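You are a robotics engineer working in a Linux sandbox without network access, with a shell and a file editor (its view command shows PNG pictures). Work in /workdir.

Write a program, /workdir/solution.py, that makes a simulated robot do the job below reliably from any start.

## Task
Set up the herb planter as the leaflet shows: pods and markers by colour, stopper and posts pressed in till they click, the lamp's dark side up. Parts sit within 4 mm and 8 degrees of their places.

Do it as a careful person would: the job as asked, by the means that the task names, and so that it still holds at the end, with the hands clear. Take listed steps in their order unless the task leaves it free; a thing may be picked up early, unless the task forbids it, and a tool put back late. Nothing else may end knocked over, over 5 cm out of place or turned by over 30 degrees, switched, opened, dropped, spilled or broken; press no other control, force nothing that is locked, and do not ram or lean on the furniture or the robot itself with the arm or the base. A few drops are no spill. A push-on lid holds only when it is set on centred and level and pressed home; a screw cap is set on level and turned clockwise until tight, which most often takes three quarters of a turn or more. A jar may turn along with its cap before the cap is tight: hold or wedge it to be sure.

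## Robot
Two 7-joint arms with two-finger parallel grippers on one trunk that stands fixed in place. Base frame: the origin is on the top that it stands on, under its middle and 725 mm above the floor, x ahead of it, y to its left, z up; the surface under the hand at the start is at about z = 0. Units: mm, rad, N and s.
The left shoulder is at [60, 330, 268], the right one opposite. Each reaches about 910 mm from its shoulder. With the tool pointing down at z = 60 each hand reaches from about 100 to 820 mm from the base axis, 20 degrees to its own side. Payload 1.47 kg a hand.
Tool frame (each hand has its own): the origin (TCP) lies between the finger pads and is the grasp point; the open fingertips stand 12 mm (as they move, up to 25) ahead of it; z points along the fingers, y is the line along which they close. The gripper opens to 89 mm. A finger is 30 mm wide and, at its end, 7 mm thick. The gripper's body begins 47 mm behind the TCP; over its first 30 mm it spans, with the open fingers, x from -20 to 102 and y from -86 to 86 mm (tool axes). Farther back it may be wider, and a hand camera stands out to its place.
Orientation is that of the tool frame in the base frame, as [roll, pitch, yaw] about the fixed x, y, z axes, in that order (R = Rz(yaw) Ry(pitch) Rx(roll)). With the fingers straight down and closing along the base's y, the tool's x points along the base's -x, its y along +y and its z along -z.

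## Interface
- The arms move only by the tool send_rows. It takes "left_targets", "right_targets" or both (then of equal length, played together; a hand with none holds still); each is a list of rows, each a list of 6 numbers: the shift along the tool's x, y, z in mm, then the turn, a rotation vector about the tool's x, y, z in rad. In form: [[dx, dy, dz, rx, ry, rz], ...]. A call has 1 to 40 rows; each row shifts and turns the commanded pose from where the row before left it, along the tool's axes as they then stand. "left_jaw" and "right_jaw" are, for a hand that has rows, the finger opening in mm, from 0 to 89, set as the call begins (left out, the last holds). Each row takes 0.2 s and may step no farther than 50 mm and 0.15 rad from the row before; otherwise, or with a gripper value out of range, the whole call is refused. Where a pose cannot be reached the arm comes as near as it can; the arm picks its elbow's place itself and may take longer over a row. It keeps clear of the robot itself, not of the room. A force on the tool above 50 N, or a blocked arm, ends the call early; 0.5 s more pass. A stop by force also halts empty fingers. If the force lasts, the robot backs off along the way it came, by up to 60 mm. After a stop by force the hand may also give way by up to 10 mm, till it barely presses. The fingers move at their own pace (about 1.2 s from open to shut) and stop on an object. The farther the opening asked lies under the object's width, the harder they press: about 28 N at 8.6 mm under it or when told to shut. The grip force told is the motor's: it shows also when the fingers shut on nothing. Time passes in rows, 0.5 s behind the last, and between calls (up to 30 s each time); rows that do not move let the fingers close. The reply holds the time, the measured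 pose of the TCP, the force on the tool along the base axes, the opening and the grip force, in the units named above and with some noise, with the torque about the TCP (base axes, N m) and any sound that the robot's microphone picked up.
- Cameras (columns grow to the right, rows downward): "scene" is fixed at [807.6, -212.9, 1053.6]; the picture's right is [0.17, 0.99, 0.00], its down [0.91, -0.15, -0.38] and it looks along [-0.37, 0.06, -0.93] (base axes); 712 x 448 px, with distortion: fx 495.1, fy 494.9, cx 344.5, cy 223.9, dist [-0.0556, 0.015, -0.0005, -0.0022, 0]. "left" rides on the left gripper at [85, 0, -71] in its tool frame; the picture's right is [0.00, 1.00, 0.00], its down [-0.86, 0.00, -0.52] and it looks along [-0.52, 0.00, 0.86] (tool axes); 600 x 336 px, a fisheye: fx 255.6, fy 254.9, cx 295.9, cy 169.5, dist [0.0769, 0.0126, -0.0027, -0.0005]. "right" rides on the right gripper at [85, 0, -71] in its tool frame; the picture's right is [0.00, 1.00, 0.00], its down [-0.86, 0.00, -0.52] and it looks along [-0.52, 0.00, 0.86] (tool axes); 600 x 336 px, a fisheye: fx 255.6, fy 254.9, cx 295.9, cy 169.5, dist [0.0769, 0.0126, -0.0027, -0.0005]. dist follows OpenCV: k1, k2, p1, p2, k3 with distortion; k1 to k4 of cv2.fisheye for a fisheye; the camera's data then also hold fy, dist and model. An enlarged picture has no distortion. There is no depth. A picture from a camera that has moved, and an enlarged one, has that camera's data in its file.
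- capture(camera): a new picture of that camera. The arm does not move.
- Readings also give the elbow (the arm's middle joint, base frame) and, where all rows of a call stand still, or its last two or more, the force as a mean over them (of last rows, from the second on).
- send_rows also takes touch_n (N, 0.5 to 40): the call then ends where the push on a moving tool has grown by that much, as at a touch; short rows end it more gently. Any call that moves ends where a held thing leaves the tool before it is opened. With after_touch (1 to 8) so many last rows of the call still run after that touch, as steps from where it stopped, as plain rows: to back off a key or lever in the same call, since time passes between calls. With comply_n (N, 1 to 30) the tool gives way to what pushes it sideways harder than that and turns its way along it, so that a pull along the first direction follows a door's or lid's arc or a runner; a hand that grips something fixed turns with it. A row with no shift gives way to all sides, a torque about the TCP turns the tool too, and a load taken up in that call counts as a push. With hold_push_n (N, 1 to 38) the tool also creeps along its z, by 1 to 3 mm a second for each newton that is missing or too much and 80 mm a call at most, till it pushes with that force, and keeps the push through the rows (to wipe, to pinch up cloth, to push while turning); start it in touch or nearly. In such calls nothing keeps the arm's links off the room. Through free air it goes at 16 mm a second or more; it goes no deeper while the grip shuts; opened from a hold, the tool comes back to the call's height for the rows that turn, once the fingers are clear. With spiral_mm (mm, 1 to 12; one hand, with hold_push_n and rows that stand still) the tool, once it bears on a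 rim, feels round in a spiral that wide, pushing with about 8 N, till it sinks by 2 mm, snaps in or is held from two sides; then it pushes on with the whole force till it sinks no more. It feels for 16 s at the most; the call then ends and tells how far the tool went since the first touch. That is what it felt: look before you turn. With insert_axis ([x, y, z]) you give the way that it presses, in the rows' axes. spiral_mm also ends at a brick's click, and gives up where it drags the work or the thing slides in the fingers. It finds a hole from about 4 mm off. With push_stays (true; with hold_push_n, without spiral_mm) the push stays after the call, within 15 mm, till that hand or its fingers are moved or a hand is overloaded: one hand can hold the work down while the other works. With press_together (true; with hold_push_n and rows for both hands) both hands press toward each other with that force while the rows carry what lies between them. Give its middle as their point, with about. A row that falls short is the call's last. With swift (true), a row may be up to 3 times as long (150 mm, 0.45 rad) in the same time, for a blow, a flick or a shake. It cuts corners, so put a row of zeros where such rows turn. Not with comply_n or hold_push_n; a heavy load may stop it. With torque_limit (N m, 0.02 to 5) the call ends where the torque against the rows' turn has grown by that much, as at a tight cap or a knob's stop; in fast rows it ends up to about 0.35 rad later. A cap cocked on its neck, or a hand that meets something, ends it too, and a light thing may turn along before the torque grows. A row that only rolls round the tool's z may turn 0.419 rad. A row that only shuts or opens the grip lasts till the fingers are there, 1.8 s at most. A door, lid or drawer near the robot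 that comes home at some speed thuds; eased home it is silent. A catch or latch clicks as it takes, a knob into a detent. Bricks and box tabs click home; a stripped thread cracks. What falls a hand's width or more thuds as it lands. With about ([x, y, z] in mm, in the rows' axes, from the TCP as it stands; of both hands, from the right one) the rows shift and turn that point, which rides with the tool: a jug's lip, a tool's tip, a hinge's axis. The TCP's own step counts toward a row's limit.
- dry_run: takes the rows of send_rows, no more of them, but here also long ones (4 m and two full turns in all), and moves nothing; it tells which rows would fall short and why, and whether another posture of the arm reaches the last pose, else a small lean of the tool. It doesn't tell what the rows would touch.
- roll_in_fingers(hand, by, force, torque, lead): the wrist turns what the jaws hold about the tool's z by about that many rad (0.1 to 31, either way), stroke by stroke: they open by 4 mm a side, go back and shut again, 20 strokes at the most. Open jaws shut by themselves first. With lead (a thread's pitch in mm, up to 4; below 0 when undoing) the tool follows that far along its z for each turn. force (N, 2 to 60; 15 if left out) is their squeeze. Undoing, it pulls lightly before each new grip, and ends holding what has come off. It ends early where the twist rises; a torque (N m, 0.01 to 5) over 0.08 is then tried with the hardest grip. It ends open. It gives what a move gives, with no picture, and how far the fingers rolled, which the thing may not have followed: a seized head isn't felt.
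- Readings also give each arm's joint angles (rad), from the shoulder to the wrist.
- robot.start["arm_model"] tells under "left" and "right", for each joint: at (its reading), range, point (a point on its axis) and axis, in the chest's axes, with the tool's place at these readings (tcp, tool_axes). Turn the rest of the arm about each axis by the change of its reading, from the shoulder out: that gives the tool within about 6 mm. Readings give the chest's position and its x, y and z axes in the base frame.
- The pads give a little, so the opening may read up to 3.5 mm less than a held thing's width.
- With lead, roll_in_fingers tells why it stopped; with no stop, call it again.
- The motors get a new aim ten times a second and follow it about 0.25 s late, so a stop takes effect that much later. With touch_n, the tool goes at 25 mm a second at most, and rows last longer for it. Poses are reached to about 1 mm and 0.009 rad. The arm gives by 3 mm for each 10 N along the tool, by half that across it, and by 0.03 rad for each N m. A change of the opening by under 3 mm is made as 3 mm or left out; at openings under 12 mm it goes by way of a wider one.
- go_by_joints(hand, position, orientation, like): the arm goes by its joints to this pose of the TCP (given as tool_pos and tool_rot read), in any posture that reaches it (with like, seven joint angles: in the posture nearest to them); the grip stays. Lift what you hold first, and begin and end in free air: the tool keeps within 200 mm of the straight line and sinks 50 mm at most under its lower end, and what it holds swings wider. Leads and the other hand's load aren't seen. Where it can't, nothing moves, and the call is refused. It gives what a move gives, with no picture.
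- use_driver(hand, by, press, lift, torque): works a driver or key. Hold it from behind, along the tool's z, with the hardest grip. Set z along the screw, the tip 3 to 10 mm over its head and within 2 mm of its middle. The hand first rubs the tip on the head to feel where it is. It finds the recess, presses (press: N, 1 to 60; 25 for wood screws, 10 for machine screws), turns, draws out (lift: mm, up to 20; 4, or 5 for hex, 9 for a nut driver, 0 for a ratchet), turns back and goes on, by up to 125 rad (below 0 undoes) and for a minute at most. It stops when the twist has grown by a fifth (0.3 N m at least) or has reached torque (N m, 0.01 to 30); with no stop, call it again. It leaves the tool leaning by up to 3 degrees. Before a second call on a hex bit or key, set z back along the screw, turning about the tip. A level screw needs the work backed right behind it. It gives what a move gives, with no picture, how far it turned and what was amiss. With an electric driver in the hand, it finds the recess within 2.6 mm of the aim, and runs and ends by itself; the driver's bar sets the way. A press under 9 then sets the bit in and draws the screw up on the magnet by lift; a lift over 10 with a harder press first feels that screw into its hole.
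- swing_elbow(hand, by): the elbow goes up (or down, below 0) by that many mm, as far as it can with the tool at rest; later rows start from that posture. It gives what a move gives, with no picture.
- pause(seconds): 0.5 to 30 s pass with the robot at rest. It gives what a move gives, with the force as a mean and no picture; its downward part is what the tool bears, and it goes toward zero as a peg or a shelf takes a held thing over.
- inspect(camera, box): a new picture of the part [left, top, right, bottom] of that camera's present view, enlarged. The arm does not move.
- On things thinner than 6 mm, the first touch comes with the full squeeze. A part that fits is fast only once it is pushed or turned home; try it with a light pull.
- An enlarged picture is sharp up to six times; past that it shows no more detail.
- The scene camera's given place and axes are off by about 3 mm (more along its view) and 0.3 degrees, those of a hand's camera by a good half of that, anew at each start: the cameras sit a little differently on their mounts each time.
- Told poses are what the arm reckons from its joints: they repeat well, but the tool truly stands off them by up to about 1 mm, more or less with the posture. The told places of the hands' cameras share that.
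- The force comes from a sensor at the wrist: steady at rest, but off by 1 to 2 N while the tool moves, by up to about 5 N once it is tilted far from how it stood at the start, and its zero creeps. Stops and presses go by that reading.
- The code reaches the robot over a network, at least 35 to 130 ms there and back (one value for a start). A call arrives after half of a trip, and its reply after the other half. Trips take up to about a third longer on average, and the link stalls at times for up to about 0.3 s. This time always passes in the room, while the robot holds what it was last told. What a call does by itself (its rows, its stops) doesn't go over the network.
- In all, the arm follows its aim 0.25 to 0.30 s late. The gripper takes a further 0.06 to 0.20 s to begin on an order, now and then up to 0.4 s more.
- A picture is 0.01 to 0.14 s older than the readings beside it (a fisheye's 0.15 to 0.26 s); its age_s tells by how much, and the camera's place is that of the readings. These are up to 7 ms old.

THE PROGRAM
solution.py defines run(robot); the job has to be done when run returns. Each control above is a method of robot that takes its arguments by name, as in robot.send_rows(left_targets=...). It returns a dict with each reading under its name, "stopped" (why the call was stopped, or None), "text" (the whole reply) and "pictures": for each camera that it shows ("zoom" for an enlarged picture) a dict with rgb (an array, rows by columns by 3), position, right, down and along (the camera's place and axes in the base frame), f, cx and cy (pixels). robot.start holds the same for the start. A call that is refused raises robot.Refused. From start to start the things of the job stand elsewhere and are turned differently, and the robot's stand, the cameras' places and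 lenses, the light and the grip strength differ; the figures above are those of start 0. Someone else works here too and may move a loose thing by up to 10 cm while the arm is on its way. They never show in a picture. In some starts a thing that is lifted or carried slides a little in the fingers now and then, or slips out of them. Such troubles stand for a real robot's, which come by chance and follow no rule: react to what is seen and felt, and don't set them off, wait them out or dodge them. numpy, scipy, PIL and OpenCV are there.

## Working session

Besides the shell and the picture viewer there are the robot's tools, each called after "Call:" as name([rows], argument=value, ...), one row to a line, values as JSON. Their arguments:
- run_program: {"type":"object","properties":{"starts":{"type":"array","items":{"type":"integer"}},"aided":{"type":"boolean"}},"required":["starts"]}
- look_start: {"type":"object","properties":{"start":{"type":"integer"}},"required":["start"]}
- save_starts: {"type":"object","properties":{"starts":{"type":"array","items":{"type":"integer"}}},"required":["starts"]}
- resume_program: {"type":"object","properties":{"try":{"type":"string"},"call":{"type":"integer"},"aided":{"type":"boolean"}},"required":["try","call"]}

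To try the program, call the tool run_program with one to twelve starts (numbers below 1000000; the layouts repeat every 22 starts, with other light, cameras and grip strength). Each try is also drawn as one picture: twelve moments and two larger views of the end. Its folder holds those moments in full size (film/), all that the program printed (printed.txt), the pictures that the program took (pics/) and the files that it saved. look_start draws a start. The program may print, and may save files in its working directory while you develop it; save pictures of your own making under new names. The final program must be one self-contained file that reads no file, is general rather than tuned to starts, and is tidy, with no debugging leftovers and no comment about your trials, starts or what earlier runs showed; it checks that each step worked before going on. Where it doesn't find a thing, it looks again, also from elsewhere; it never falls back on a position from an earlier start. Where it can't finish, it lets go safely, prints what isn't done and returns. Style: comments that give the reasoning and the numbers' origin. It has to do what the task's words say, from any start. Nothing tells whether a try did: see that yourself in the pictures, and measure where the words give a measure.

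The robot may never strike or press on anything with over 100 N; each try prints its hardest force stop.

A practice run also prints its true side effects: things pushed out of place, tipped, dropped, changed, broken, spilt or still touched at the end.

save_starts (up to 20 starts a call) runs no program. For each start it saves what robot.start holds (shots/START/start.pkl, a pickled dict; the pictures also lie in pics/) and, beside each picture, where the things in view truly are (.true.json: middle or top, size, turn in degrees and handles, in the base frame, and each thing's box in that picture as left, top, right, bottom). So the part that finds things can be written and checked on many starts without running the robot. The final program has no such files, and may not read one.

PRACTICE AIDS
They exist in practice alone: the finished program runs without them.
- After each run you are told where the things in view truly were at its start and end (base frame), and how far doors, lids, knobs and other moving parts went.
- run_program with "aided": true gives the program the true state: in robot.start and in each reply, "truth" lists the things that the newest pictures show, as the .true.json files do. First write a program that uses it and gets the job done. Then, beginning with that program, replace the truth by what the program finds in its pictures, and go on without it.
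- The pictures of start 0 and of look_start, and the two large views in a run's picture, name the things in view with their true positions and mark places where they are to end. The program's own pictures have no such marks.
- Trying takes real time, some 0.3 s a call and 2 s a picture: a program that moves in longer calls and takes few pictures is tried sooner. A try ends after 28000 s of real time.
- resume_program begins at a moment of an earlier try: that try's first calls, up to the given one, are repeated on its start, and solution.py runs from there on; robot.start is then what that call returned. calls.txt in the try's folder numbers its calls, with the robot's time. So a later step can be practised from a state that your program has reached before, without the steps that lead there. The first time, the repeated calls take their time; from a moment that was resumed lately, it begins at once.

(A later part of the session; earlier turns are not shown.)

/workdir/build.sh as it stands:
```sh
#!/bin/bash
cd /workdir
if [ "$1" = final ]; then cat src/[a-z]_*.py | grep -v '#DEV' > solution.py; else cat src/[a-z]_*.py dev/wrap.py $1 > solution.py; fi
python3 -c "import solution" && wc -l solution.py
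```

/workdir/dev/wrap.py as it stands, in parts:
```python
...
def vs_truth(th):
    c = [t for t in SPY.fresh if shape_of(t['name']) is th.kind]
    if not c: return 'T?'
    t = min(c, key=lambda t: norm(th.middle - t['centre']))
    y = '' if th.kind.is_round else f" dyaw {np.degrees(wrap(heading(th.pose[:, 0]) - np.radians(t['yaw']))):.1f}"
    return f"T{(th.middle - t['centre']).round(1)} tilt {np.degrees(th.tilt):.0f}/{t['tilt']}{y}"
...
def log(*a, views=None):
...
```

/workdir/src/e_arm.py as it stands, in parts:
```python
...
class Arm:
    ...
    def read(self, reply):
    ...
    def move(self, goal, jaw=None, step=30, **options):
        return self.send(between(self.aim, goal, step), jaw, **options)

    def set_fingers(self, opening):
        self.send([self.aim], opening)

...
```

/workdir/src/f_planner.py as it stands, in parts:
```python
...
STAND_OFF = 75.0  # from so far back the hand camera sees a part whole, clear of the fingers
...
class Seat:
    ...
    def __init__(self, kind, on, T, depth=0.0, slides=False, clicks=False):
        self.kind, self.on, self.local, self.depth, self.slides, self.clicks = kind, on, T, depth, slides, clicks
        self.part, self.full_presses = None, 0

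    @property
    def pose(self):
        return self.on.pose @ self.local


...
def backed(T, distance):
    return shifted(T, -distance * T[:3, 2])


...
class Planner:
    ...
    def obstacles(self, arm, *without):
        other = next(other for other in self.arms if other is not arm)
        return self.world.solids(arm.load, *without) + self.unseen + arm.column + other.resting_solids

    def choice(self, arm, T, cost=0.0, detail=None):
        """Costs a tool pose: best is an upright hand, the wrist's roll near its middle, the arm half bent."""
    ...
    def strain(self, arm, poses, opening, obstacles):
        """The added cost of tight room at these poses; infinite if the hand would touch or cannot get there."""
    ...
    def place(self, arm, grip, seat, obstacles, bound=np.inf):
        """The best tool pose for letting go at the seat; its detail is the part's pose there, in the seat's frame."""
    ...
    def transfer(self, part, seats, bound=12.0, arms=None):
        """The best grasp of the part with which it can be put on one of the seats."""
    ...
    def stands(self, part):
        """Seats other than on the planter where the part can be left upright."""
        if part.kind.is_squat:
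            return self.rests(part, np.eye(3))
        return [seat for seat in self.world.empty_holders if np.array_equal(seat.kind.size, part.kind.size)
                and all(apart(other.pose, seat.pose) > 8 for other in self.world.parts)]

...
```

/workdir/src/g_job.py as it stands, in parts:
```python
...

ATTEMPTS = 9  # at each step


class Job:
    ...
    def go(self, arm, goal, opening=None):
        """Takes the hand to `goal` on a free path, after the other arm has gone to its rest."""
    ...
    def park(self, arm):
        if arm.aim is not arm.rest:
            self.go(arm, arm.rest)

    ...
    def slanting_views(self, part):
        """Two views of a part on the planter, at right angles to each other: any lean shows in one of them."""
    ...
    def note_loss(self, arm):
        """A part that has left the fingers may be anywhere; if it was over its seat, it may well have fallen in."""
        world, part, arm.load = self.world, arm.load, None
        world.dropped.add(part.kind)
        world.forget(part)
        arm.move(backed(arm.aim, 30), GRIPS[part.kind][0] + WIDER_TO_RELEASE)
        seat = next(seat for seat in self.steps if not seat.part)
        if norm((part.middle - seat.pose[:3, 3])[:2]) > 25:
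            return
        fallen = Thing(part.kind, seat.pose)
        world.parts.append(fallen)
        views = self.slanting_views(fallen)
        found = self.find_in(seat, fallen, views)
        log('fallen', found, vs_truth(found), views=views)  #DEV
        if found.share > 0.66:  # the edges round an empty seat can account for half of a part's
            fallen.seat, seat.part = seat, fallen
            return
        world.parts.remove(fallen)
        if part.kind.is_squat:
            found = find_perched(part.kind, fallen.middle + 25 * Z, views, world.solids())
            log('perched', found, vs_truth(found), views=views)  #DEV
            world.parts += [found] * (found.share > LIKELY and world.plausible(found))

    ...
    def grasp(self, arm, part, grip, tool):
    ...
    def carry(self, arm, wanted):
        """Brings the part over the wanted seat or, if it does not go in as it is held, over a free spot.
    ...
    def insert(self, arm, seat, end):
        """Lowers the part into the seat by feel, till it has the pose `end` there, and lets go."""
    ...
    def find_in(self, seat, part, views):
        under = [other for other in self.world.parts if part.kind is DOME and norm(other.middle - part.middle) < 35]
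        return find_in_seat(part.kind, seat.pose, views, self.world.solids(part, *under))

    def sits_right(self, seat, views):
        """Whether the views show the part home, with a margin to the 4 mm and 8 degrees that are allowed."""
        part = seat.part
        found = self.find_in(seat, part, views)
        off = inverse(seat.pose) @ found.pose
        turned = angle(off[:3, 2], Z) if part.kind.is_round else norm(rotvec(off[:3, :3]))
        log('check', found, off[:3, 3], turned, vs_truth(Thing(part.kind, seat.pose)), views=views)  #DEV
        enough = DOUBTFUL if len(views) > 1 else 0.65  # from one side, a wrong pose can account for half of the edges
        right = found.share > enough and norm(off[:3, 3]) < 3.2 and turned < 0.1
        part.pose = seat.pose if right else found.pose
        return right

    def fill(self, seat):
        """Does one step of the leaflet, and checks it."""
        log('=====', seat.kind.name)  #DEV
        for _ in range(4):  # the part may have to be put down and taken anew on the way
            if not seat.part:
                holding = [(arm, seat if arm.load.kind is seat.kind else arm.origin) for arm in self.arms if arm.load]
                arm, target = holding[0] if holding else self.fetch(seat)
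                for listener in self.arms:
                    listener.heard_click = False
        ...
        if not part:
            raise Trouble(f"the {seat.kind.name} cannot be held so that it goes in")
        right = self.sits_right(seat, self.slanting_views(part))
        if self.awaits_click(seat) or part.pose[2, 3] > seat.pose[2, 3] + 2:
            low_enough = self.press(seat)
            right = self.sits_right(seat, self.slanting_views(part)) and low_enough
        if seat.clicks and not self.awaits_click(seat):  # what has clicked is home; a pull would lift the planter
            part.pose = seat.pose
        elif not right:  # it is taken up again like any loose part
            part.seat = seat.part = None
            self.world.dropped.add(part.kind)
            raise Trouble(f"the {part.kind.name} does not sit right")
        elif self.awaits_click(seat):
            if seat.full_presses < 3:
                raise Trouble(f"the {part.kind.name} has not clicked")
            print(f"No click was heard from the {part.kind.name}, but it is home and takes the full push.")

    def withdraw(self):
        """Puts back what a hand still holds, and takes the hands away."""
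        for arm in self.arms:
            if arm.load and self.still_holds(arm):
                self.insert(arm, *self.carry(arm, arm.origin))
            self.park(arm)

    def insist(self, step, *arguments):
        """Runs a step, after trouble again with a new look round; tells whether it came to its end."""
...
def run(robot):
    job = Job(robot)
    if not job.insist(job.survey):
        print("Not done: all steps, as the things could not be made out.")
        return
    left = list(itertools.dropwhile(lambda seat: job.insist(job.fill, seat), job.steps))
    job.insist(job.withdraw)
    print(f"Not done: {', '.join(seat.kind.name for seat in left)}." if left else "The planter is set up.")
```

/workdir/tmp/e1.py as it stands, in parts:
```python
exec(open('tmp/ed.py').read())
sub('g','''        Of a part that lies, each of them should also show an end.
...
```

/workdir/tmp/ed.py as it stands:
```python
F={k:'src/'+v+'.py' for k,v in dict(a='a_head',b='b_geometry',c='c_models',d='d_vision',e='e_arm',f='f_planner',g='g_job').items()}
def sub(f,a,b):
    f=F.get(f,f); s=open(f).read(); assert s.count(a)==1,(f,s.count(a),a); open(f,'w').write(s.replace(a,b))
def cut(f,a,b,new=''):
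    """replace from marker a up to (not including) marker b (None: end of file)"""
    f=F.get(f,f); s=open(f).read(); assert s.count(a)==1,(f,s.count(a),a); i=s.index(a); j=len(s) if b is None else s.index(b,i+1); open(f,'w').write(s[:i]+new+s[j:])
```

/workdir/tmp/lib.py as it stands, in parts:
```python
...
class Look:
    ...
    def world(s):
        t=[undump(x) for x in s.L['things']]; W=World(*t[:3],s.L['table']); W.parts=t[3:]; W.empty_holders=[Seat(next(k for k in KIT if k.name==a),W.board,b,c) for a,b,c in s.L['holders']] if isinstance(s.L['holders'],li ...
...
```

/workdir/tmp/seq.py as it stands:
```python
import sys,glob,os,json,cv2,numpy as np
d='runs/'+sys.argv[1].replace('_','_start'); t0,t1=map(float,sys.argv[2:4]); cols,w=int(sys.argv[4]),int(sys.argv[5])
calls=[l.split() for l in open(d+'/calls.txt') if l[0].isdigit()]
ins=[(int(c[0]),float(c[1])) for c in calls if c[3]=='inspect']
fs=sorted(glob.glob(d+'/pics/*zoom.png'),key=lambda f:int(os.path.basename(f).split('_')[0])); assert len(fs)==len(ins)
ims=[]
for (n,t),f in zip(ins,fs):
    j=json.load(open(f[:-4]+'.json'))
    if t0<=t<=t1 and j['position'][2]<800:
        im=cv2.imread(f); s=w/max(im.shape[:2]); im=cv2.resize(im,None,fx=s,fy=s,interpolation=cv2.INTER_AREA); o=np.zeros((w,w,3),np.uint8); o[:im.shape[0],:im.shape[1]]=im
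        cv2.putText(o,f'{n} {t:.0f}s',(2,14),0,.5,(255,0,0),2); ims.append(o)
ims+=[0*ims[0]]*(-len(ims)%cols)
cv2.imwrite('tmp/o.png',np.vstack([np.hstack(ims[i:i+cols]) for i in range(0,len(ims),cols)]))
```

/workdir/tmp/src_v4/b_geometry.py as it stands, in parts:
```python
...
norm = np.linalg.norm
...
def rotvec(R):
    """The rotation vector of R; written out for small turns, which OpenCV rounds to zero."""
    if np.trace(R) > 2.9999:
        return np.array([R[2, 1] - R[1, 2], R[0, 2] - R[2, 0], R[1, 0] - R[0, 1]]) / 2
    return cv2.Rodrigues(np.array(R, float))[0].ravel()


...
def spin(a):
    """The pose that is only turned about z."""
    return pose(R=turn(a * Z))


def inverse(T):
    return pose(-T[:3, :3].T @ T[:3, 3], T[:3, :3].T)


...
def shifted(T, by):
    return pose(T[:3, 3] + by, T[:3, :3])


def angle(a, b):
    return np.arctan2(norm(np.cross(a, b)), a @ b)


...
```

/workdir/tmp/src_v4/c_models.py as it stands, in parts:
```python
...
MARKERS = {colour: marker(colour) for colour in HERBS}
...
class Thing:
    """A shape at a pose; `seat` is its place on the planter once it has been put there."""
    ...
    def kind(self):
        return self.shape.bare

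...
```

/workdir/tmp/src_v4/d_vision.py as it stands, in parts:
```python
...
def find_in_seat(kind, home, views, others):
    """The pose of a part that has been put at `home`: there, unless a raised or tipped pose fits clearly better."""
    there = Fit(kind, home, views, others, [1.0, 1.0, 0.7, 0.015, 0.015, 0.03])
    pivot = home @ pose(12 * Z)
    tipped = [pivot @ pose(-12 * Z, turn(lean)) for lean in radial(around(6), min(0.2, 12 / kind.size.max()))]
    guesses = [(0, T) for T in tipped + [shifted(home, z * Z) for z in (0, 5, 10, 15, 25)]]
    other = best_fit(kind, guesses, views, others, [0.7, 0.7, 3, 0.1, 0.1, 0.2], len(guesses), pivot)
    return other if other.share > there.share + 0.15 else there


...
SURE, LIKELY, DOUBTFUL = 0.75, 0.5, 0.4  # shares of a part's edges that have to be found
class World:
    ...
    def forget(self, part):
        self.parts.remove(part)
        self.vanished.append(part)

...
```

```bash
cd /workdir && cp -r src tmp/src_v5pre && python3 - <<'E'
exec(open('tmp/ed.py').read())
sub('f','''        self.part, self.full_presses = None, 0

    @property
    def pose(self):
        return self.on.pose @ self.local
''','''        self.part, self.full_presses, self.done = None, 0, False

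    @property
    def pose(self):
        return self.on.pose @ self.local

    def error(self, T):
        """How far a part at pose T is from home, as a share of the 4 mm and 8 degrees that are allowed."""
        off = inverse(self.pose) @ T
        turned = angle(off[:3, 2], Z) if self.kind.is_round else norm(rotvec(off[:3, :3]))
        return max(norm(off[:3, 3]) / 4, turned / np.radians(8))
''')
cut('g','    def sits_right','    def fill','''    def sits_right(self, seat, views):
        """Whether the views show the part home, with a margin for the error of the measurement."""
        part = seat.part
        found = self.find_in(seat, part, views)
        log('check', found, (inverse(seat.pose) @ found.pose)[:3, 3], seat.error(found.pose), vs_truth(Thing(part.kind, seat.pose)), views=views)  #DEV
        enough = DOUBTFUL if len(views) > 1 else 0.65  # from one side, a wrong pose can account for half of the edges
        right = found.share > enough and seat.error(found.pose) < 0.8
        part.pose = seat.pose if right else found.pose
        return right

    def reopen(self, seat):
        """From now on, the part in the seat is taken for a loose one."""
        self.world.dropped.add(seat.kind)
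        seat.part.seat, seat.part, seat.done = None, None, False

''')
sub('g','''        elif not right:  # it is taken up again like any loose part
            part.seat = seat.part = None
            self.world.dropped.add(part.kind)
''','''        elif not right:
            self.reopen(seat)
''')
sub('g','''    def withdraw(self):''','''    def fill_all(self, seats):
        """Does the steps that are still open, in their order, up to the first that fails; tells whether none did."""
        for seat in seats:
            seat.done = seat.done or self.insist(self.fill, seat)
            if not seat.done:
                return False
        return True

    def review(self):
        """Domes and markers only rest on the planter, where a falling part or a passing hand can upset them."""
        overview = self.slanting_views(self.world.planter)
        for seat in [seat for seat in self.steps if seat.part and not (seat.slides or seat.clicks)]:
            part = seat.part
            found = self.find_in(seat, part, overview)
            log('review', part.kind.name, found, seat.error(found.pose), vs_truth(found), views=overview)  #DEV
            if found.share < THERE or seat.error(found.pose) > 1:
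                found = self.find_in(seat, part, self.slanting_views(part))
                log('review near', part.kind.name, found, seat.error(found.pose), vs_truth(found))  #DEV
            if found.share < LIKELY or seat.error(found.pose) > 1:
                print(f"Setback: the {part.kind.name} has left its place.")
                self.reopen(seat)
                part.pose = found.pose
                if found.share < LIKELY:
                    self.world.forget(part)

    def withdraw(self):''')
sub('g','''        seat = next(seat for seat in self.steps if not seat.part)''','''        seat = next(seat for seat in self.steps if seat.kind is part.kind and not seat.part)''')
sub('g','''        if found.share > 0.66:  # the edges round an empty seat can account for half of a part's
''','''        if found.share > THERE:
''')
sub('g','''ATTEMPTS = 9  # at each step
''','''ATTEMPTS = 9  # at each step
THERE = 0.66  # the share of its edges that shows a part in a seat; those round an empty one can account for half
''')
s=open('src/g_job.py').read()
i=s.index('    left = list(itertools.dropwhile')
s=s[:i]+'''    *under_lamp, lamp = job.steps
    if job.fill_all(under_lamp):
        job.insist(job.review)  # once the lamp is on, nothing under it can be put right
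        job.fill_all(under_lamp)
        job.fill_all([lamp])
        job.insist(job.review)
    job.insist(job.withdraw)
    left = [seat.kind.name for seat in job.steps if not seat.done]
    print(f"Not done: {', '.join(left)}." if left else "The planter is set up.")
'''
open('src/g_job.py','w').write(s)
sub('d','''    """The pose of a part that has been put at `home`: there, unless a raised or tipped pose fits clearly better."""''','''    """The pose of a part that was put at `home`: there, unless it fits clearly better raised, tipped or turned."""''')
sub('d','''    guesses = [(0, T) for T in tipped + [shifted(home, z * Z) for z in (0, 5, 10, 15, 25)]]''','''    turned = [home @ spin(a) for a in np.linspace(-1.4, 1.4, 8)] if kind in MARKERS.values() else []
    guesses = [(0, T) for T in tipped + turned + [shifted(home, z * Z) for z in (0, 5, 10, 15, 25)]]''')
E
cat > dev/upset.py <<'E'
# practice only: before the review, secretly takes a dome off and turns a marker
_rv = Job.review; ONCE = []
def _review(self):
    if not ONCE:
        ONCE.append(1); rng = np.random.default_rng(int(np.sum(self.robot.start['pictures']['scene']['rgb'], dtype=np.int64)))
        _rv(self); log('UPSET begins'); W, P = self.world, self.planner
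        seat = self.steps[9 + rng.integers(3)]; part = seat.part
        ch = P.transfer(part, [seat])
        if ch.arm:
            a = ch.arm; self.go(a, backed(ch.tool, STAND_OFF), 20); a.move(ch.tool); a.set_fingers(0)
            by = rng.choice([-1, 1]) * rng.uniform(0.25, 1.2)
            while P.strain(a, [ch.tool @ spin(by * s) for s in (1, .75, .5, .25)], 20, P.obstacles(a, part)) > 99: by *= -0.9
            a.move(ch.tool @ spin(by)); a.set_fingers(20); a.move(backed(a.aim, STAND_OFF)); log('UPSET turned', part.kind.name, by)
        else: log('UPSET no marker grasp', part.kind.name)
        seat = self.steps[6 + rng.integers(3)]; part = seat.part
        ch = P.transfer(part, P.stands(part))
        if ch.arm:
            a = ch.arm; self.go(a, backed(ch.tool, STAND_OFF), ch.detail.opening); self.grasp(a, part, ch.detail.grip, ch.tool); part.seat = None
            self.insert(a, *self.carry(a, ch.detail.seat)); self.park(a); log('UPSET dome to', part.middle); part.seat, part.pose = seat, seat.pose
        else: log('UPSET no dome grasp')
    return _rv(self)
Job.review = _review
E
./build.sh dev/upset.py
```

```text
2253 solution.py
```

Call:
run_program(starts=[9,4,15,20], aided=true)

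```text
start 9: the program ran to its end; ended at 1121 s after 894 calls; force stops 0; side effects: none; picture: runs/048_start9/film.png
truly, at the start (base frame, mm): herb planter middle [552.0, -156.0, 42.0], turned 135.0 degrees; seed basket middle [676.0, -563.0, 22.0], turned 147.0 degrees; green seed pod middle [668.0, -371.0, 36.0], turned 135.0 degrees; seedling dome middle [589.0, -8.0, 27.0], turned -147.0 degrees; green herb marker middle [245.0, -38.0, 52.0], turned 135.0 degrees; seed basket middle [768.0, -366.0, 34.0], turned -158.0 degrees; purple seed pod middle [361.0, -64.0, 36.0], turned 135.0 degrees; seedling dome middle [649.0, -65.0, 27.0], turned -57.0 degrees; purple herb marker middle [332.0, 49.0, 52.0], turned 135.0 degrees; seed basket middle [377.0, -301.0, 22.0], turned 135.0 degrees; red seed pod middle [704.0, -332.0, 36.0], turned 121.0 degrees; seedling dome middle [409.0, 100.0, 31.0], turned 174.0 degrees; red herb marker middle [288.0, 6.0, 52.0], turned 135.0 degrees; grow lamp middle [467.0, -240.0, 59.0], turned 135.0 degrees; filler stopper middle [301.0, -53.0, 22.0], turned 135.0 degrees; lamp post middle [573.0, -389.0, 79.0], turned 135.0 degrees
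truly, at the end (base frame, mm): herb planter middle [552.0, -156.0, 42.0], turned 135.0 degrees; seed basket middle [611.0, -196.0, 62.0], turned 179.0 degrees; green seed pod middle [611.0, -196.0, 68.0], turned 124.0 degrees; seedling dome middle [561.0, -147.0, 91.0], turned -166.0 degrees; green herb marker middle [555.0, -202.0, 80.0], turned -45.0 degrees; seed basket middle [561.0, -147.0, 62.0], turned -121.0 degrees; purple seed pod middle [562.0, -146.0, 68.0], turned 97.0 degrees; seedling dome middle [511.0, -98.0, 91.0], turned -87.0 degrees; purple herb marker middle [506.0, -153.0, 80.0], turned -45.0 degrees; seed basket middle [512.0, -98.0, 62.0], turned -100.0 degrees; red seed pod middle [512.0, -98.0, 68.0], turned 148.0 degrees; seedling dome middle [610.0, -196.0, 91.0], turned 128.0 degrees; red herb marker middle [456.0, -102.0, 80.0], turned -45.0 degrees; grow lamp middle [535.0, -171.0, 167.0], turned 135.0 degrees; filler stopper middle [658.0, -231.0, 74.0], turned -164.0 degrees; lamp post middle [441.0, -76.0, 107.0], turned -122.0 degrees
Setback: the dome has left its place.
Setback: the green marker has left its place.
Setback: no dome is to be found.
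The planter is set up.

start 4: the program ran to its end; ended at 1056 s after 816 calls; force stops 0; side effects: none; picture: runs/048_start4/film.png
truly, at the start (base frame, mm): herb planter middle [536.0, -43.0, 42.0], turned 89.0 degrees; seed basket middle [505.0, -429.0, 22.0], turned -135.0 degrees; green seed pod middle [463.0, -277.0, 36.0], turned 89.0 degrees; seedling dome middle [366.0, 9.0, 31.0], turned 62.0 degrees; green herb marker middle [407.0, 259.0, 52.0], turned 89.0 degrees; seed basket middle [427.0, -424.0, 22.0], turned -84.0 degrees; purple seed pod middle [469.0, 158.0, 36.0], turned 89.0 degrees; seedling dome middle [629.0, 31.0, 31.0], turned -27.0 degrees; purple herb marker middle [530.0, 257.0, 52.0], turned 89.0 degrees; seed basket middle [388.0, -276.0, 34.0], turned 89.0 degrees; red seed pod middle [517.0, -290.0, 36.0], turned 83.0 degrees; seedling dome middle [634.0, 193.0, 31.0], turned 160.0 degrees; red herb marker middle [469.0, 258.0, 52.0], turned 89.0 degrees; grow lamp middle [416.0, -41.0, 59.0], turned 89.0 degrees; filler stopper middle [435.0, 209.0, 22.0], turned 89.0 degrees; lamp post middle [384.0, -221.0, 79.0], turned 89.0 degrees
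truly, at the end (base frame, mm): herb planter middle [534.0, -43.0, 42.0], turned 90.0 degrees; seed basket middle [547.0, -113.0, 62.0], turned -100.0 degrees; green seed pod middle [547.0, -112.0, 68.0], turned 102.0 degrees; seedling dome middle [546.0, -113.0, 91.0], turned 97.0 degrees; green herb marker middle [504.0, -77.0, 80.0], turned 90.0 degrees; seed basket middle [546.0, -44.0, 62.0], turned -17.0 degrees; purple seed pod middle [546.0, -44.0, 68.0], turned 131.0 degrees; seedling dome middle [546.0, -45.0, 91.0], turned 14.0 degrees; purple herb marker middle [503.0, -8.0, 80.0], turned 90.0 degrees; seed basket middle [545.0, 27.0, 62.0], turned 14.0 degrees; red seed pod middle [544.0, 27.0, 68.0], turned 113.0 degrees; seedling dome middle [614.0, 84.0, 31.0], turned -97.0 degrees; red herb marker middle [504.0, 64.0, 80.0], turned 89.0 degrees; grow lamp middle [512.0, -42.0, 167.0], turned 89.0 degrees; filler stopper middle [555.0, -171.0, 74.0], turned -55.0 degrees; lamp post middle [511.0, -176.0, 107.0], turned 90.0 degrees
Setback: the dome has left its place.
Setback: the green marker has left its place.
Setback: no dome is to be found.
Setback: the dome has left its place.
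Not done: dome.

start 15: the program ran to its end; ended at 962 s after 818 calls; force stops 0; side effects: none; picture: runs/048_start15/film.png
truly, at the start (base frame, mm): herb planter middle [552.0, -156.0, 42.0], turned 135.0 degrees; seed basket middle [643.0, -454.0, 34.0], turned -25.0 degrees; green seed pod middle [653.0, -371.0, 36.0], turned -164.0 degrees; seedling dome middle [648.0, -61.0, 26.0], turned -61.0 degrees; green herb marker middle [245.0, -38.0, 52.0], turned 135.0 degrees; seed basket middle [734.0, -511.0, 22.0], turned -105.0 degrees; purple seed pod middle [382.0, -31.0, 36.0], turned -24.0 degrees; seedling dome middle [404.0, 117.0, 31.0], turned -74.0 degrees; purple herb marker middle [332.0, 49.0, 52.0], turned 135.0 degrees; seed basket middle [696.0, -139.0, 34.0], turned -163.0 degrees; red seed pod middle [759.0, -243.0, 36.0], turned -109.0 degrees; seedling dome middle [434.0, 13.0, 31.0], turned 150.0 degrees; red herb marker middle [288.0, 6.0, 52.0], turned 135.0 degrees; grow lamp middle [467.0, -240.0, 59.0], turned 135.0 degrees; filler stopper middle [301.0, -53.0, 22.0], turned 135.0 degrees; lamp post middle [573.0, -389.0, 79.0], turned 135.0 degrees
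truly, at the end (base frame, mm): herb planter middle [552.0, -156.0, 42.0], turned 135.0 degrees; seed basket middle [611.0, -196.0, 62.0], turned -1.0 degrees; green seed pod middle [611.0, -196.0, 68.0], turned -162.0 degrees; seedling dome middle [510.0, -98.0, 91.0], turned -66.0 degrees; green herb marker middle [555.0, -202.0, 80.0], turned -45.0 degrees; seed basket middle [510.0, -97.0, 62.0], turned -50.0 degrees; purple seed pod middle [560.0, -146.0, 68.0], turned -28.0 degrees; seedling dome middle [559.0, -147.0, 91.0], turned -140.0 degrees; purple herb marker middle [507.0, -152.0, 80.0], turned -45.0 degrees; seed basket middle [560.0, -147.0, 62.0], turned -171.0 degrees; red seed pod middle [509.0, -97.0, 68.0], turned -72.0 degrees; seedling dome middle [610.0, -196.0, 91.0], turned 56.0 degrees; red herb marker middle [456.0, -102.0, 80.0], turned -45.0 degrees; grow lamp middle [536.0, -171.0, 167.0], turned 135.0 degrees; filler stopper middle [658.0, -231.0, 74.0], turned -166.0 degrees; lamp post middle [441.0, -76.0, 107.0], turned -110.0 degrees
Setback: the fingers met something beside the basket.
Setback: the dome has left its place.
Setback: the purple marker has left its place.
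Setback: no dome is to be found.
The planter is set up.

start 20: the program ran to its end; ended at 1128 s after 998 calls; force stops 0; side effects: none; picture: runs/048_start20/film.png
truly, at the start (base frame, mm): herb planter middle [529.0, -52.0, 42.0], turned -85.0 degrees; seed basket middle [397.0, -448.0, 22.0], turned 49.0 degrees; green seed pod middle [462.0, -278.0, 36.0], turned 89.0 degrees; seedling dome middle [608.0, 162.0, 31.0], turned -17.0 degrees; green herb marker middle [409.0, 258.0, 52.0], turned 89.0 degrees; seed basket middle [386.0, -346.0, 34.0], turned 89.0 degrees; purple seed pod middle [490.0, 171.0, 36.0], turned 22.0 degrees; seedling dome middle [661.0, 309.0, 25.0], turned -51.0 degrees; purple herb marker middle [533.0, 256.0, 52.0], turned 89.0 degrees; seed basket middle [597.0, -313.0, 34.0], turned 14.0 degrees; red seed pod middle [516.0, -270.0, 36.0], turned -173.0 degrees; seedling dome middle [656.0, -46.0, 31.0], turned -161.0 degrees; red herb marker middle [471.0, 257.0, 52.0], turned 89.0 degrees; grow lamp middle [417.0, -42.0, 59.0], turned 89.0 degrees; filler stopper middle [437.0, 208.0, 22.0], turned 89.0 degrees; lamp post middle [383.0, -221.0, 79.0], turned 89.0 degrees
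truly, at the end (base frame, mm): herb planter middle [529.0, -52.0, 42.0], turned -85.0 degrees; seed basket middle [523.0, -122.0, 62.0], turned 82.0 degrees; green seed pod middle [512.0, 17.0, 68.0], turned 120.0 degrees; seedling dome middle [517.0, -53.0, 91.0], turned -62.0 degrees; green herb marker middle [557.0, -15.0, 80.0], turned 95.0 degrees; seed basket middle [517.0, -53.0, 62.0], turned 132.0 degrees; purple seed pod middle [518.0, -52.0, 68.0], turned -12.0 degrees; seedling dome middle [523.0, -123.0, 91.0], turned -75.0 degrees; purple herb marker middle [562.0, -85.0, 80.0], turned 95.0 degrees; seed basket middle [511.0, 17.0, 62.0], turned 47.0 degrees; red seed pod middle [523.0, -122.0, 68.0], turned -154.0 degrees; seedling dome middle [510.0, 17.0, 91.0], turned -137.0 degrees; red herb marker middle [566.0, -155.0, 80.0], turned 63.0 degrees; grow lamp middle [551.0, -51.0, 167.0], turned 95.0 degrees; filler stopper middle [496.0, 73.0, 74.0], turned 145.0 degrees; lamp post middle [562.0, -184.0, 107.0], turned 129.0 degrees
Setback: the dome has left its place.
Setback: the red marker has left its place.
Setback: no dome is to be found.
Setback: the red marker cannot be taken from where it was found.
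Setback: the red marker cannot be taken from where it was found.
Setback: the red marker cannot be taken from where it was found.
Setback: the red marker cannot be taken from where it was found.
Setback: the red marker cannot be taken from where it was found.
Setback: the red marker cannot be taken from where it was found.
Setback: the red marker cannot be taken from where it was found.
Setback: the red marker cannot be taken from where it was found.
Setback: the red marker cannot be taken from where it was found.
Not done: red marker.
```

```bash
cd /workdir && for k in 9 4 15 20; do echo "-- $k"; grep -h "review\|UPSET" runs/048_start$k/log.txt | sed 's/ tilt.*dyaw/ dyaw/; s/ tilt.*//; s/review //; s/ marker//' | awk '{if($1!=p){printf "\n%s: ",$1}; p=$1; $1="";$2=""; printf "%s |",$0}' | sed 's/T\[[^]]*\]//g; s/  */ /g'; echo; done; grep -n "cannot be taken" -B6 runs/048_start20/log.txt | head -24 | cut -c1-200
```

```text
-- 9

645: dome s0.76/79 0.20 | dome s0.58/90 0.19 |
655: near dome s0.81/105 0.22 | dome s0.65/102 0.28 |
666: near dome s0.92/102 0.15 | green s0.80/96 0.39 dyaw -178.4 | purple s0.68/100 0.09 dyaw 179.6 | red s0.77/77 0.30 dyaw 179.5 | UPSET begins |
674: UPSET turned green -0.51 |
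693: UPSET dome to [431.35 63.39 30.5 ] |
706: dome s0.77/78 0.23 | dome s0.62/90 0.28 |
716: near dome s0.81/105 0.25 | dome s0.12/93 0.93 |
727: near dome s0.27/103 0.72 | green s0.91/98 3.77 dyaw -179.0 |
740: near green s0.83/94 3.76 dyaw -179.0 | purple s0.69/100 0.16 dyaw 179.7 | red s0.77/71 0.19 dyaw 179.5 |
870: dome s0.41/88 0.43 |
882: near dome s0.63/100 0.36 | dome s0.46/86 0.58 |
891: near dome s0.96/103 0.16 | dome s0.76/91 0.32 | green s0.88/57 0.40 dyaw -179.6 | purple s0.81/58 0.42 dyaw -179.9 | red s0.89/45 0.14 dyaw 180.0 | lamp s0.83/238 0.58 dyaw -0.3 |
-- 4

531: dome s0.63/87 0.22 |
546: near dome s0.77/102 0.26 | dome s0.48/65 0.41 |
556: near dome s0.73/103 0.54 | dome s0.56/63 0.23 |
566: near dome s0.60/102 0.14 | green s0.84/99 0.10 dyaw 0.4 | purple s0.83/99 0.21 dyaw 1.2 | red s0.85/85 0.10 dyaw 1.0 | UPSET begins |
572: UPSET turned green 1.10 |
588: UPSET dome to [ 543.21 -305.05 30.5 ] |
601: dome s0.63/87 0.18 |
616: near dome s0.76/102 0.25 | dome s0.50/65 0.49 |
626: near dome s0.76/103 0.58 | dome s0.19/64 0.24 |
636: near dome s0.12/102 0.63 | green s0.82/100 7.90 dyaw 0.0 |
646: near green s0.89/99 7.84 dyaw 0.4 | purple s0.86/99 0.25 dyaw 1.1 | red s0.85/86 0.19 dyaw 0.8 |
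778: dome s0.34/47 0.28 |
793: near dome s0.93/102 0.39 | dome s0.52/43 0.25 |
804: near dome s0.88/102 0.70 | dome s0.15/54 0.50 |
815: near dome s0.28/111 0.90 | green s0.83/98 0.31 dyaw -0.7 | purple s0.78/99 0.30 dyaw -0.6 | red s0.73/101 0.47 dyaw 1.2 | lamp s0.76/257 0.38 dyaw 0.3 |
-- 15

570: dome s0.83/65 0.28 | dome s0.61/73 0.19 |
580: near dome s0.84/104 0.31 | dome s0.63/86 0.23 |
591: near dome s0.91/101 0.23 | green s0.86/98 0.08 dyaw 179.5 | purple s0.86/98 0.10 dyaw 179.6 | red s0.89/84 0.13 dyaw -179.9 | UPSET begins |
599: UPSET turned purple -0.63 |
620: UPSET dome to [431.07 63.42 30.5 ] |
634: dome s0.81/71 0.24 | dome s0.56/75 0.45 |
644: near dome s0.88/103 0.30 | dome s0.12/83 0.67 |
654: near dome s0.37/147 0.79 | green s0.86/98 0.11 dyaw 179.3 | purple s0.82/96 4.72 dyaw -178.1 |
661: near purple s0.81/94 4.61 dyaw -179.0 | red s0.87/84 0.10 dyaw -179.8 |
796: dome s0.39/89 0.44 |
808: near dome s0.88/102 0.19 | dome s0.50/87 0.79 |
815: near dome s0.92/87 0.33 | dome s0.76/90 0.31 | green s0.89/58 0.18 dyaw -179.5 | purple s0.81/61 0.30 dyaw -179.9 | red s0.93/42 0.10 dyaw -179.9 | lamp s0.83/228 0.29 dyaw -0.1 |
-- 20

545: dome s0.48/88 0.21 |
556: near dome s0.71/102 0.19 | dome s0.44/97 0.36 |
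569: near dome s0.86/104 0.42 | dome s0.57/92 0.11 |
579: near dome s0.89/98 0.60 | green s0.86/60 0.63 dyaw 179.9 | purple s0.88/77 0.79 dyaw 179.5 | red s0.90/65 0.86 dyaw 179.7 | UPSET begins |
588: UPSET turned red 0.55 |
611: UPSET dome to [ 521.29 -303.78 30.5 ] |
625: dome s0.46/91 0.18 |
636: near dome s0.70/100 0.16 | dome s0.45/96 0.48 |
649: near dome s0.86/103 0.45 | dome s0.26/114 0.90 |
659: near dome s0.21/102 0.46 | green s0.83/63 0.64 dyaw 179.9 | purple s0.86/89 0.89 dyaw 179.4 | red s0.87/86 3.72 dyaw -178.0 |
670: near red s0.85/92 3.78 dyaw -178.5 |
961: dome s0.49/89 0.23 |
972: near dome s0.74/99 0.23 | dome s0.53/96 0.54 |
983: near dome s0.80/103 0.30 | dome s0.59/92 0.18 |
996: near dome s0.84/102 0.36 | green s0.84/77 0.39 dyaw 179.6 | purple s0.88/74 0.23 dyaw 179.3 | lamp s0.99/32 0.08 dyaw 179.7 |
280-713 836s planter s1.00/21 [-0.24 -0.02 -0.16] T[ 0.5 -0.3 0.4] tilt 0/0 dyaw -0.4
281-726 852s planter s0.85/62 [-0.26 -0.1 0.19] T[ 0.2 -0.4 0.6] tilt 0/0 dyaw -0.4
282-726 852s check s0.89/102 [-0.3 0.79 -0.4 ] 0.24 T[-0.2 -0.3 -0. ] tilt 0/0
283-726 852s ===== red marker
284-739 870s measure red marker s0.85/93 moved [-0.34 -0.06 0.44] T[ 0.9 -0.4 0.5] tilt 3/3 dyaw -179.7
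285-739 870s shove inf None
286:739 870s TROUBLE the red marker cannot be taken from where it was found
287-751 876s again post [540. 83. 108.] t0.0
288-751 876s ===== red marker
289-763 892s measure red marker s0.84/90 moved [ 0.02 0.04 -0.32] T[ 0.9 -0.3 0.2] tilt 3/3 dyaw -179.7
290-763 892s shove inf None
291:763 892s TROUBLE the red marker cannot be taken from where it was found
292-774 896s again post [540. 83. 108.] t0.0
293-774 896s ===== red marker
294-786 911s measure red marker s0.81/91 moved [-0.1 -0.07 0.15] T[ 0.8 -0.4 0.4] tilt 3/3 dyaw -179.7
295-786 911s shove inf None
296:786 911s TROUBLE the red marker cannot be taken from where it was found
297-797 916s again post [540. 83. 108.] t0.0
298-797 916s ===== red marker
299-809 934s measure red marker s0.85/91 moved [ 0.08 -0.05 -0.09] T[ 0.9 -0.4 0.3] tilt 3/3 dyaw -179.7
300-809 934s shove inf None
301:809 934s TROUBLE the red marker cannot be taken from where it was found
302-820 938s again post [540. 83. 108.] t0.0
303-820 938s ===== red marker
```

```bash
cd /workdir && awk '$1>=646' runs/048_start4/log.txt | grep -v "nudge\|ease\|last \|grip \|review" | cut -c1-170 | head -50; grep -h "TRUTH MOVED" runs/*/log.txt | grep "dome \[[-0-9., ]*91.0\] ->" ; grep -l "TRUTH MOVED seedling dome \[[-0-9., ]*91.0\] ->" runs/*/log.txt
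```

```text
646 828s planter s0.97/49 [-0.55 -0.02 -0.2 ] T[ 0. -0.5 0.4] tilt 0/0 dyaw 0.1
646 828s ===== dome
646 828s TROUBLE no dome is to be found
656 834s again post [517. 91. 107.] t0.0
656 834s ===== dome
664 847s measure dome s0.74/282 moved [ 0.02 0.26 -0. ] T[ 1.1 -1.2 -0.5] tilt 0/0
664 847s plan right 0.59 [ 543.06 -305.2 48.3 ] [-0. 0. -1.] 70 direct
667 852s measure dome s0.77/423 moved [-0.02 -0. -0. ] T[ 1. -1.2 -0.5] tilt 0/0
676 865s load s0.74/64 change 0.48 was T[ 1.3 -0.7 -0. ] tilt 1/0 now T[ 1. -0.8 0.2] tilt 0/0
677 865s planter s0.95/46 [ 1.08 -0.43 0.13] T[ 1.1 -1. 0.5] tilt 0/0 dyaw 0.2
681 872s down 0.00 -0.26 True [0.6 0.1 0. ] T[ 1. -1.4 -0.4] tilt 0/0
683 873s planter s0.97/32 [ 0.14 -0.52 0.03] T[ 1.2 -1.5 0.5] tilt 0/0 dyaw 0.2
695 888s planter s0.95/50 [-0.92 0.74 0.03] T[ 0.3 -0.7 0.6] tilt 0/0 dyaw 0.2
695 888s check s0.67/102 [ 0.13 -0.61 -0.04] 0.16 T[ 0.1 -0.8 -0.1] tilt 0/0
695 888s ===== green marker
707 906s measure green marker s0.75/101 moved [ 0.33 -0.46 0.24] T[ 1. -1.2 0.6] tilt 3/3 dyaw 0.2
707 906s plan right 1.28 [509.49 -75.69 127.19] [-0.03 -0.03 -1. ] 24 direct
710 911s measure green marker s0.71/151 moved [ 0.03 -0.03 -0.05] T[ 1. -1.2 0.5] tilt 3/3 dyaw -0.0
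722 925s load s0.88/54 change 0.80 was T[-0. -0.1 0.7] tilt 0/0 dyaw 0.4 now T[ 0.4 -0.4 0.7] tilt 1/0 dyaw 0.4
723 925s planter s0.99/36 [ 0.54 -0.03 -0.01] T[ 0.9 -0.8 0.6] tilt 0/0 dyaw 0.2
725 930s down 0.00 -0.07 True [ 0.7 -0.3 -0.2] T[ 0.6 -0.2 0.4] tilt 1/0 dyaw 0.4
727 932s planter s1.00/15 [-0.03 0. 0.01] T[ 0.8 -0.8 0.6] tilt 0/0 dyaw 0.2
731 936s check s0.89/52 [ 0.28 -0.58 -0.02] 0.16 T[ 1.2 -1.2 0.5] tilt 0/0 dyaw 0.2
731 936s ===== lamp
731 936s plan right 0.03 [417.77 -42.76 72.26] [ 0. -0. -1.] 54 direct
736 941s measure lamp s0.99/166 moved [ 0.06 -0.27 0. ] T[ 0.8 -2. -0.7] tilt 0/0 dyaw 0.2
745 952s load s0.92/105 change 0.71 was T[ 0.5 -2.2 -0.5] tilt 0/0 dyaw -0.0 now T[ 0.9 -2.2 -0.5] tilt 0/0 dyaw -0.1
746 952s planter s0.92/11 [ 0.21 -0. 0.01] T[ 1.1 -0.8 0.6] tilt 0/0 dyaw 0.1
751 958s down 0.00 11.75 True [-0.7 -0.8 -0.7] T[ 0.6 -1.6 -0.6] tilt 1/1 dyaw -0.0
752 960s again down 10.95 True [ 0.3 -0.7 -2.2]
754 978s >> the right tool went since the first touch: [-3.1, 0.1, -0.7]|heard: thud
754 978s TRUTH MOVED green herb marker [507.0, -78.0, 80.0] -> [504.0, -78.0, 80.0] 1
754 978s TRUTH MOVED seed basket [549.0, -44.0, 62.0] -> [546.0, -44.0, 62.0] 0
754 978s TRUTH MOVED purple seed pod [549.0, -44.0, 68.0] -> [546.0, -44.0, 68.0] 0
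754 978s TRUTH MOVED purple herb marker [508.0, -7.0, 80.0] -> [503.0, -8.0, 80.0] 3
754 978s TRUTH MOVED seed basket [550.0, 27.0, 62.0] -> [545.0, 27.0, 62.0] 0
754 978s TRUTH MOVED red seed pod [551.0, 27.0, 68.0] -> [544.0, 27.0, 68.0] 0
754 978s TRUTH MOVED seedling dome [551.0, 28.0, 91.0] -> [614.0, 84.0, 31.0] 180
754 978s TRUTH MOVED red herb marker [509.0, 62.0, 80.0] -> [504.0, 64.0, 80.0] 4
758 982s spiral -0.75 [-0.2 0.7 -0.2] [-0.65 2.27 -0.74]
761 984s planter s0.49/6 [-2.1 0.02 -0.17] T[ 1.8 -0.7 0.4] tilt 0/0 dyaw -0.6
765 989s check s0.93/158 [-0.02 1.78 0.07] 0.44 T[ 3.2 -1.1 -0.3] tilt 0/0 dyaw 0.2
778 1008s planter s0.87/61 [-3. -0.15 0.21] T[ 0.9 -0.9 0.8] tilt 0/0 dyaw -0.6
793 1025s planter s0.80/37 [ 0.66 0.13 -0.12] T[ 1.5 -0.8 0.6] tilt 0/0 dyaw -0.6
804 1038s planter s0.95/62 [ 0.29 0.05 -0.38] T[ 1.8 -0.7 0.3] tilt 0/0 dyaw -0.6
815 1050s planter s0.96/62 [-0.02 0.04 -0.14] T[ 1.8 -0.7 0.1] tilt 0/0 dyaw -0.6
816 1056s END real 1141.42 cpu 46.81
432 549s TRUTH MOVED seedling dome [551.0, -124.0, 91.0] -> [547.0, -124.0, 91.0] 0
468 590s TRUTH MOVED seedling dome [552.0, -54.0, 91.0] -> [549.0, -54.0, 91.0] 0
479 603s TRUTH MOVED seedling dome [555.0, 15.0, 91.0] -> [552.0, 14.0, 91.0] 0
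480 604s TRUTH MOVED seedling dome [549.0, -54.0, 91.0] -> [546.0, -55.0, 91.0] 0
480 604s TRUTH MOVED seedling dome [547.0, -124.0, 91.0] -> [542.0, -125.0, 91.0] 0
528 667s TRUTH MOVED seedling dome [552.0, 14.0, 91.0] -> [549.0, 13.0, 91.0] 0
528 667s TRUTH MOVED seedling dome [546.0, -55.0, 91.0] -> [543.0, -55.0, 91.0] 0
528 667s TRUTH MOVED seedling dome [542.0, -125.0, 91.0] -> [537.0, -125.0, 91.0] 0
564 708s TRUTH MOVED seedling dome [549.0, 13.0, 91.0] -> [549.0, 15.0, 98.0] 7
564 708s TRUTH MOVED seedling dome [543.0, -55.0, 91.0] -> [541.0, -53.0, 107.0] 7
564 708s TRUTH MOVED seedling dome [537.0, -125.0, 91.0] -> [535.0, -122.0, 115.0] 7
392 507s TRUTH MOVED seedling dome [558.0, -117.0, 91.0] -> [554.0, -117.0, 91.0] 0
434 550s TRUTH MOVED seedling dome [556.0, -47.0, 91.0] -> [553.0, -48.0, 91.0] 0
449 567s TRUTH MOVED seedling dome [553.0, -48.0, 91.0] -> [550.0, -49.0, 91.0] 0
449 567s TRUTH MOVED seedling dome [554.0, 23.0, 91.0] -> [551.0, 21.0, 91.0] 0
449 567s TRUTH MOVED seedling dome [554.0, -117.0, 91.0] -> [549.0, -118.0, 91.0] 0
503 625s TRUTH MOVED seedling dome [550.0, -49.0, 91.0] -> [546.0, -49.0, 91.0] 0
503 625s TRUTH MOVED seedling dome [549.0, -118.0, 91.0] -> [544.0, -118.0, 91.0] 0
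560 692s TRUTH MOVED seedling dome [546.0, -49.0, 91.0] -> [543.0, -49.0, 91.0] 0
560 692s TRUTH MOVED seedling dome [551.0, 21.0, 91.0] -> [548.0, 19.0, 91.0] 0
560 692s TRUTH MOVED seedling dome [544.0, -118.0, 91.0] -> [540.0, -121.0, 91.0] 0
618 754s TRUTH MOVED seedling dome [543.0, -49.0, 91.0] -> [540.0, -49.0, 91.0] 0
618 754s TRUTH MOVED seedling dome [540.0, -121.0, 91.0] -> [534.0, -121.0, 91.0] 0
678 822s TRUTH MOVED seedling dome [540.0, -49.0, 91.0] -> [537.0, -50.0, 91.0] 0
678 822s TRUTH MOVED seedling dome [548.0, 19.0, 91.0] -> [544.0, 18.0, 91.0] 0
678 822s TRUTH MOVED seedling dome [534.0, -121.0, 91.0] -> [530.0, -121.0, 91.0] 0
488 671s TRUTH MOVED seedling dome [536.0, -78.0, 91.0] -> [540.0, -78.0, 91.0] 1
488 671s TRUTH MOVED seedling dome [537.0, -5.0, 91.0] -> [543.0, -5.0, 91.0] 1
543 745s TRUTH MOVED seedling dome [540.0, -78.0, 91.0] -> [535.0, -79.0, 91.0] 0
543 745s TRUTH MOVED seedling dome [543.0, -5.0, 91.0] -> [537.0, -6.0, 91.0] 0
417 520s TRUTH MOVED seedling dome [516.0, -103.0, 91.0] -> [514.0, -101.0, 91.0] 0
674 884s TRUTH MOVED seedling dome [560.0, -147.0, 91.0] -> [557.0, -151.0, 92.0] 2
674 884s TRUTH MOVED seedling dome [511.0, -97.0, 91.0] -> [507.0, -101.0, 92.0] 2
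674 884s TRUTH MOVED seedling dome [611.0, -197.0, 91.0] -> [606.0, -201.0, 92.0] 2
537 658s TRUTH MOVED seedling dome [548.0, -43.0, 91.0] -> [544.0, -43.0, 91.0] 1
537 658s TRUTH MOVED seedling dome [548.0, -114.0, 91.0] -> [542.0, -113.0, 91.0] 1
537 658s TRUTH MOVED seedling dome [550.0, 27.0, 91.0] -> [546.0, 26.0, 91.0] 1
497 612s TRUTH MOVED seedling dome [518.0, -53.0, 91.0] -> [521.0, -38.0, 102.0] 36
692 928s TRUTH MOVED seedling dome [511.0, -97.0, 91.0] -> [460.0, -175.0, 38.0] 90
609 707s TRUTH MOVED seedling dome [511.0, -97.0, 91.0] -> [510.0, -98.0, 126.0] 0
598 707s TRUTH MOVED seedling dome [522.0, -122.0, 91.0] -> [524.0, -120.0, 91.0] 0
599 708s TRUTH MOVED seedling dome [524.0, -120.0, 91.0] -> [523.0, -121.0, 126.0] 0
579 732s TRUTH MOVED seedling dome [550.0, 27.0, 91.0] -> [550.0, 27.0, 125.0] 0
754 978s TRUTH MOVED seedling dome [551.0, 28.0, 91.0] -> [614.0, 84.0, 31.0] 180
682 857s TRUTH MOVED seedling dome [512.0, -98.0, 91.0] -> [511.0, -97.0, 125.0] 0
runs/016_start112/log.txt
runs/016_start115/log.txt
runs/016_start118/log.txt
runs/016_start3/log.txt
runs/020_start9/log.txt
runs/027_start158/log.txt
runs/038_start240/log.txt
runs/046_start9/log.txt
runs/048_start15/log.txt
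runs/048_start20/log.txt
runs/048_start4/log.txt
runs/048_start9/log.txt
```

```bash
cd /workdir && cat > tmp/q3.py <<'E'
import glob,re,collections,numpy as np
S=collections.Counter(); N=collections.Counter()
for f in sorted(glob.glob('runs/0[234]*/log.txt')):
    cur=None
    for l in open(f):
        w=l.split()
        if len(w)>3 and w[2]=='=====': cur=w[-1]
        if len(w)>3 and w[2]=='down': N[cur]+=1
        if len(w)>3 and w[2]=='spiral': S[cur]+=1; print(f[5:-8],cur,l.strip()[:80]) if cur=='lamp' else 0
print(S,N)
E
python3 tmp/q3.py; grep -n "lamp" -i src/c_models.py | head -20; sed -n '/^def lamp/,/^$/p' src/c_models.py; python3 tmp/seq.py 048_4 940 990 6 260
```

```text
020_start118 lamp 545 695s spiral -0.70 [ 0.6 0.7 -0.9] [-1.07 -0.06 -0.7 ]
020_start9 lamp 685 893s spiral -1.22 [-0.4 1. -0.2] [-2.89 3.35 -1.22]
025_start148 lamp 599 729s spiral -0.07 [ 0.1 -1.3 0.1] [-0.5 0.94 -0.06]
027_start158 lamp 549 667s spiral -0.45 [ 2. -2.3 -2.1] [ 0.02 3.51 -0.45]
027_start173 lamp 581 752s spiral -0.82 [-0.4 -1. 0.3] [-0.76 -0.08 -0.82]
028_start184 lamp 545 669s spiral -0.40 [-0.4 -0.9 -0.5] [-0.67 -0.37 -0.41]
028_start192 lamp 574 718s spiral -0.01 [ 0.3 -0.5 -0.1] [-1.63 -0.08 -0.01]
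038_start223 lamp 637 786s spiral 0.57 [-0.5 0.2 0.8] [-0.3 2.47 0.57]
048_start4 lamp 758 982s spiral -0.75 [-0.2 0.7 -0.2] [-0.65 2.27 -0.74]
Counter({'marker': 44, 'dome': 36, 'basket': 30, 'post': 25, 'stopper': 13, 'lamp': 9, None: 1}) Counter({'basket': 331, 'marker': 305, 'dome': 274, 'pod': 253, 'post': 178, 'stopper': 117, 'lamp': 68, None: 9})
167:LAMP_BOX = box((-148, 148), (-18, 18), (0, 12.5))
168:LAMP_STANDS = box((-97, -83), (-30, 30), (-40, 0)) + box((83, 97), (-30, 30), (-40, 0))
169:LAMP = Shape("lamp", LAMP_BOX,
170:             [outline(LAMP_BOX, TONES["pale"] / 1.5, 8),
173:             "pale", (0, 15, 12.5), 4.0).held_by(LAMP_STANDS)  # sought by its frame, as glare can whiten the panel
```

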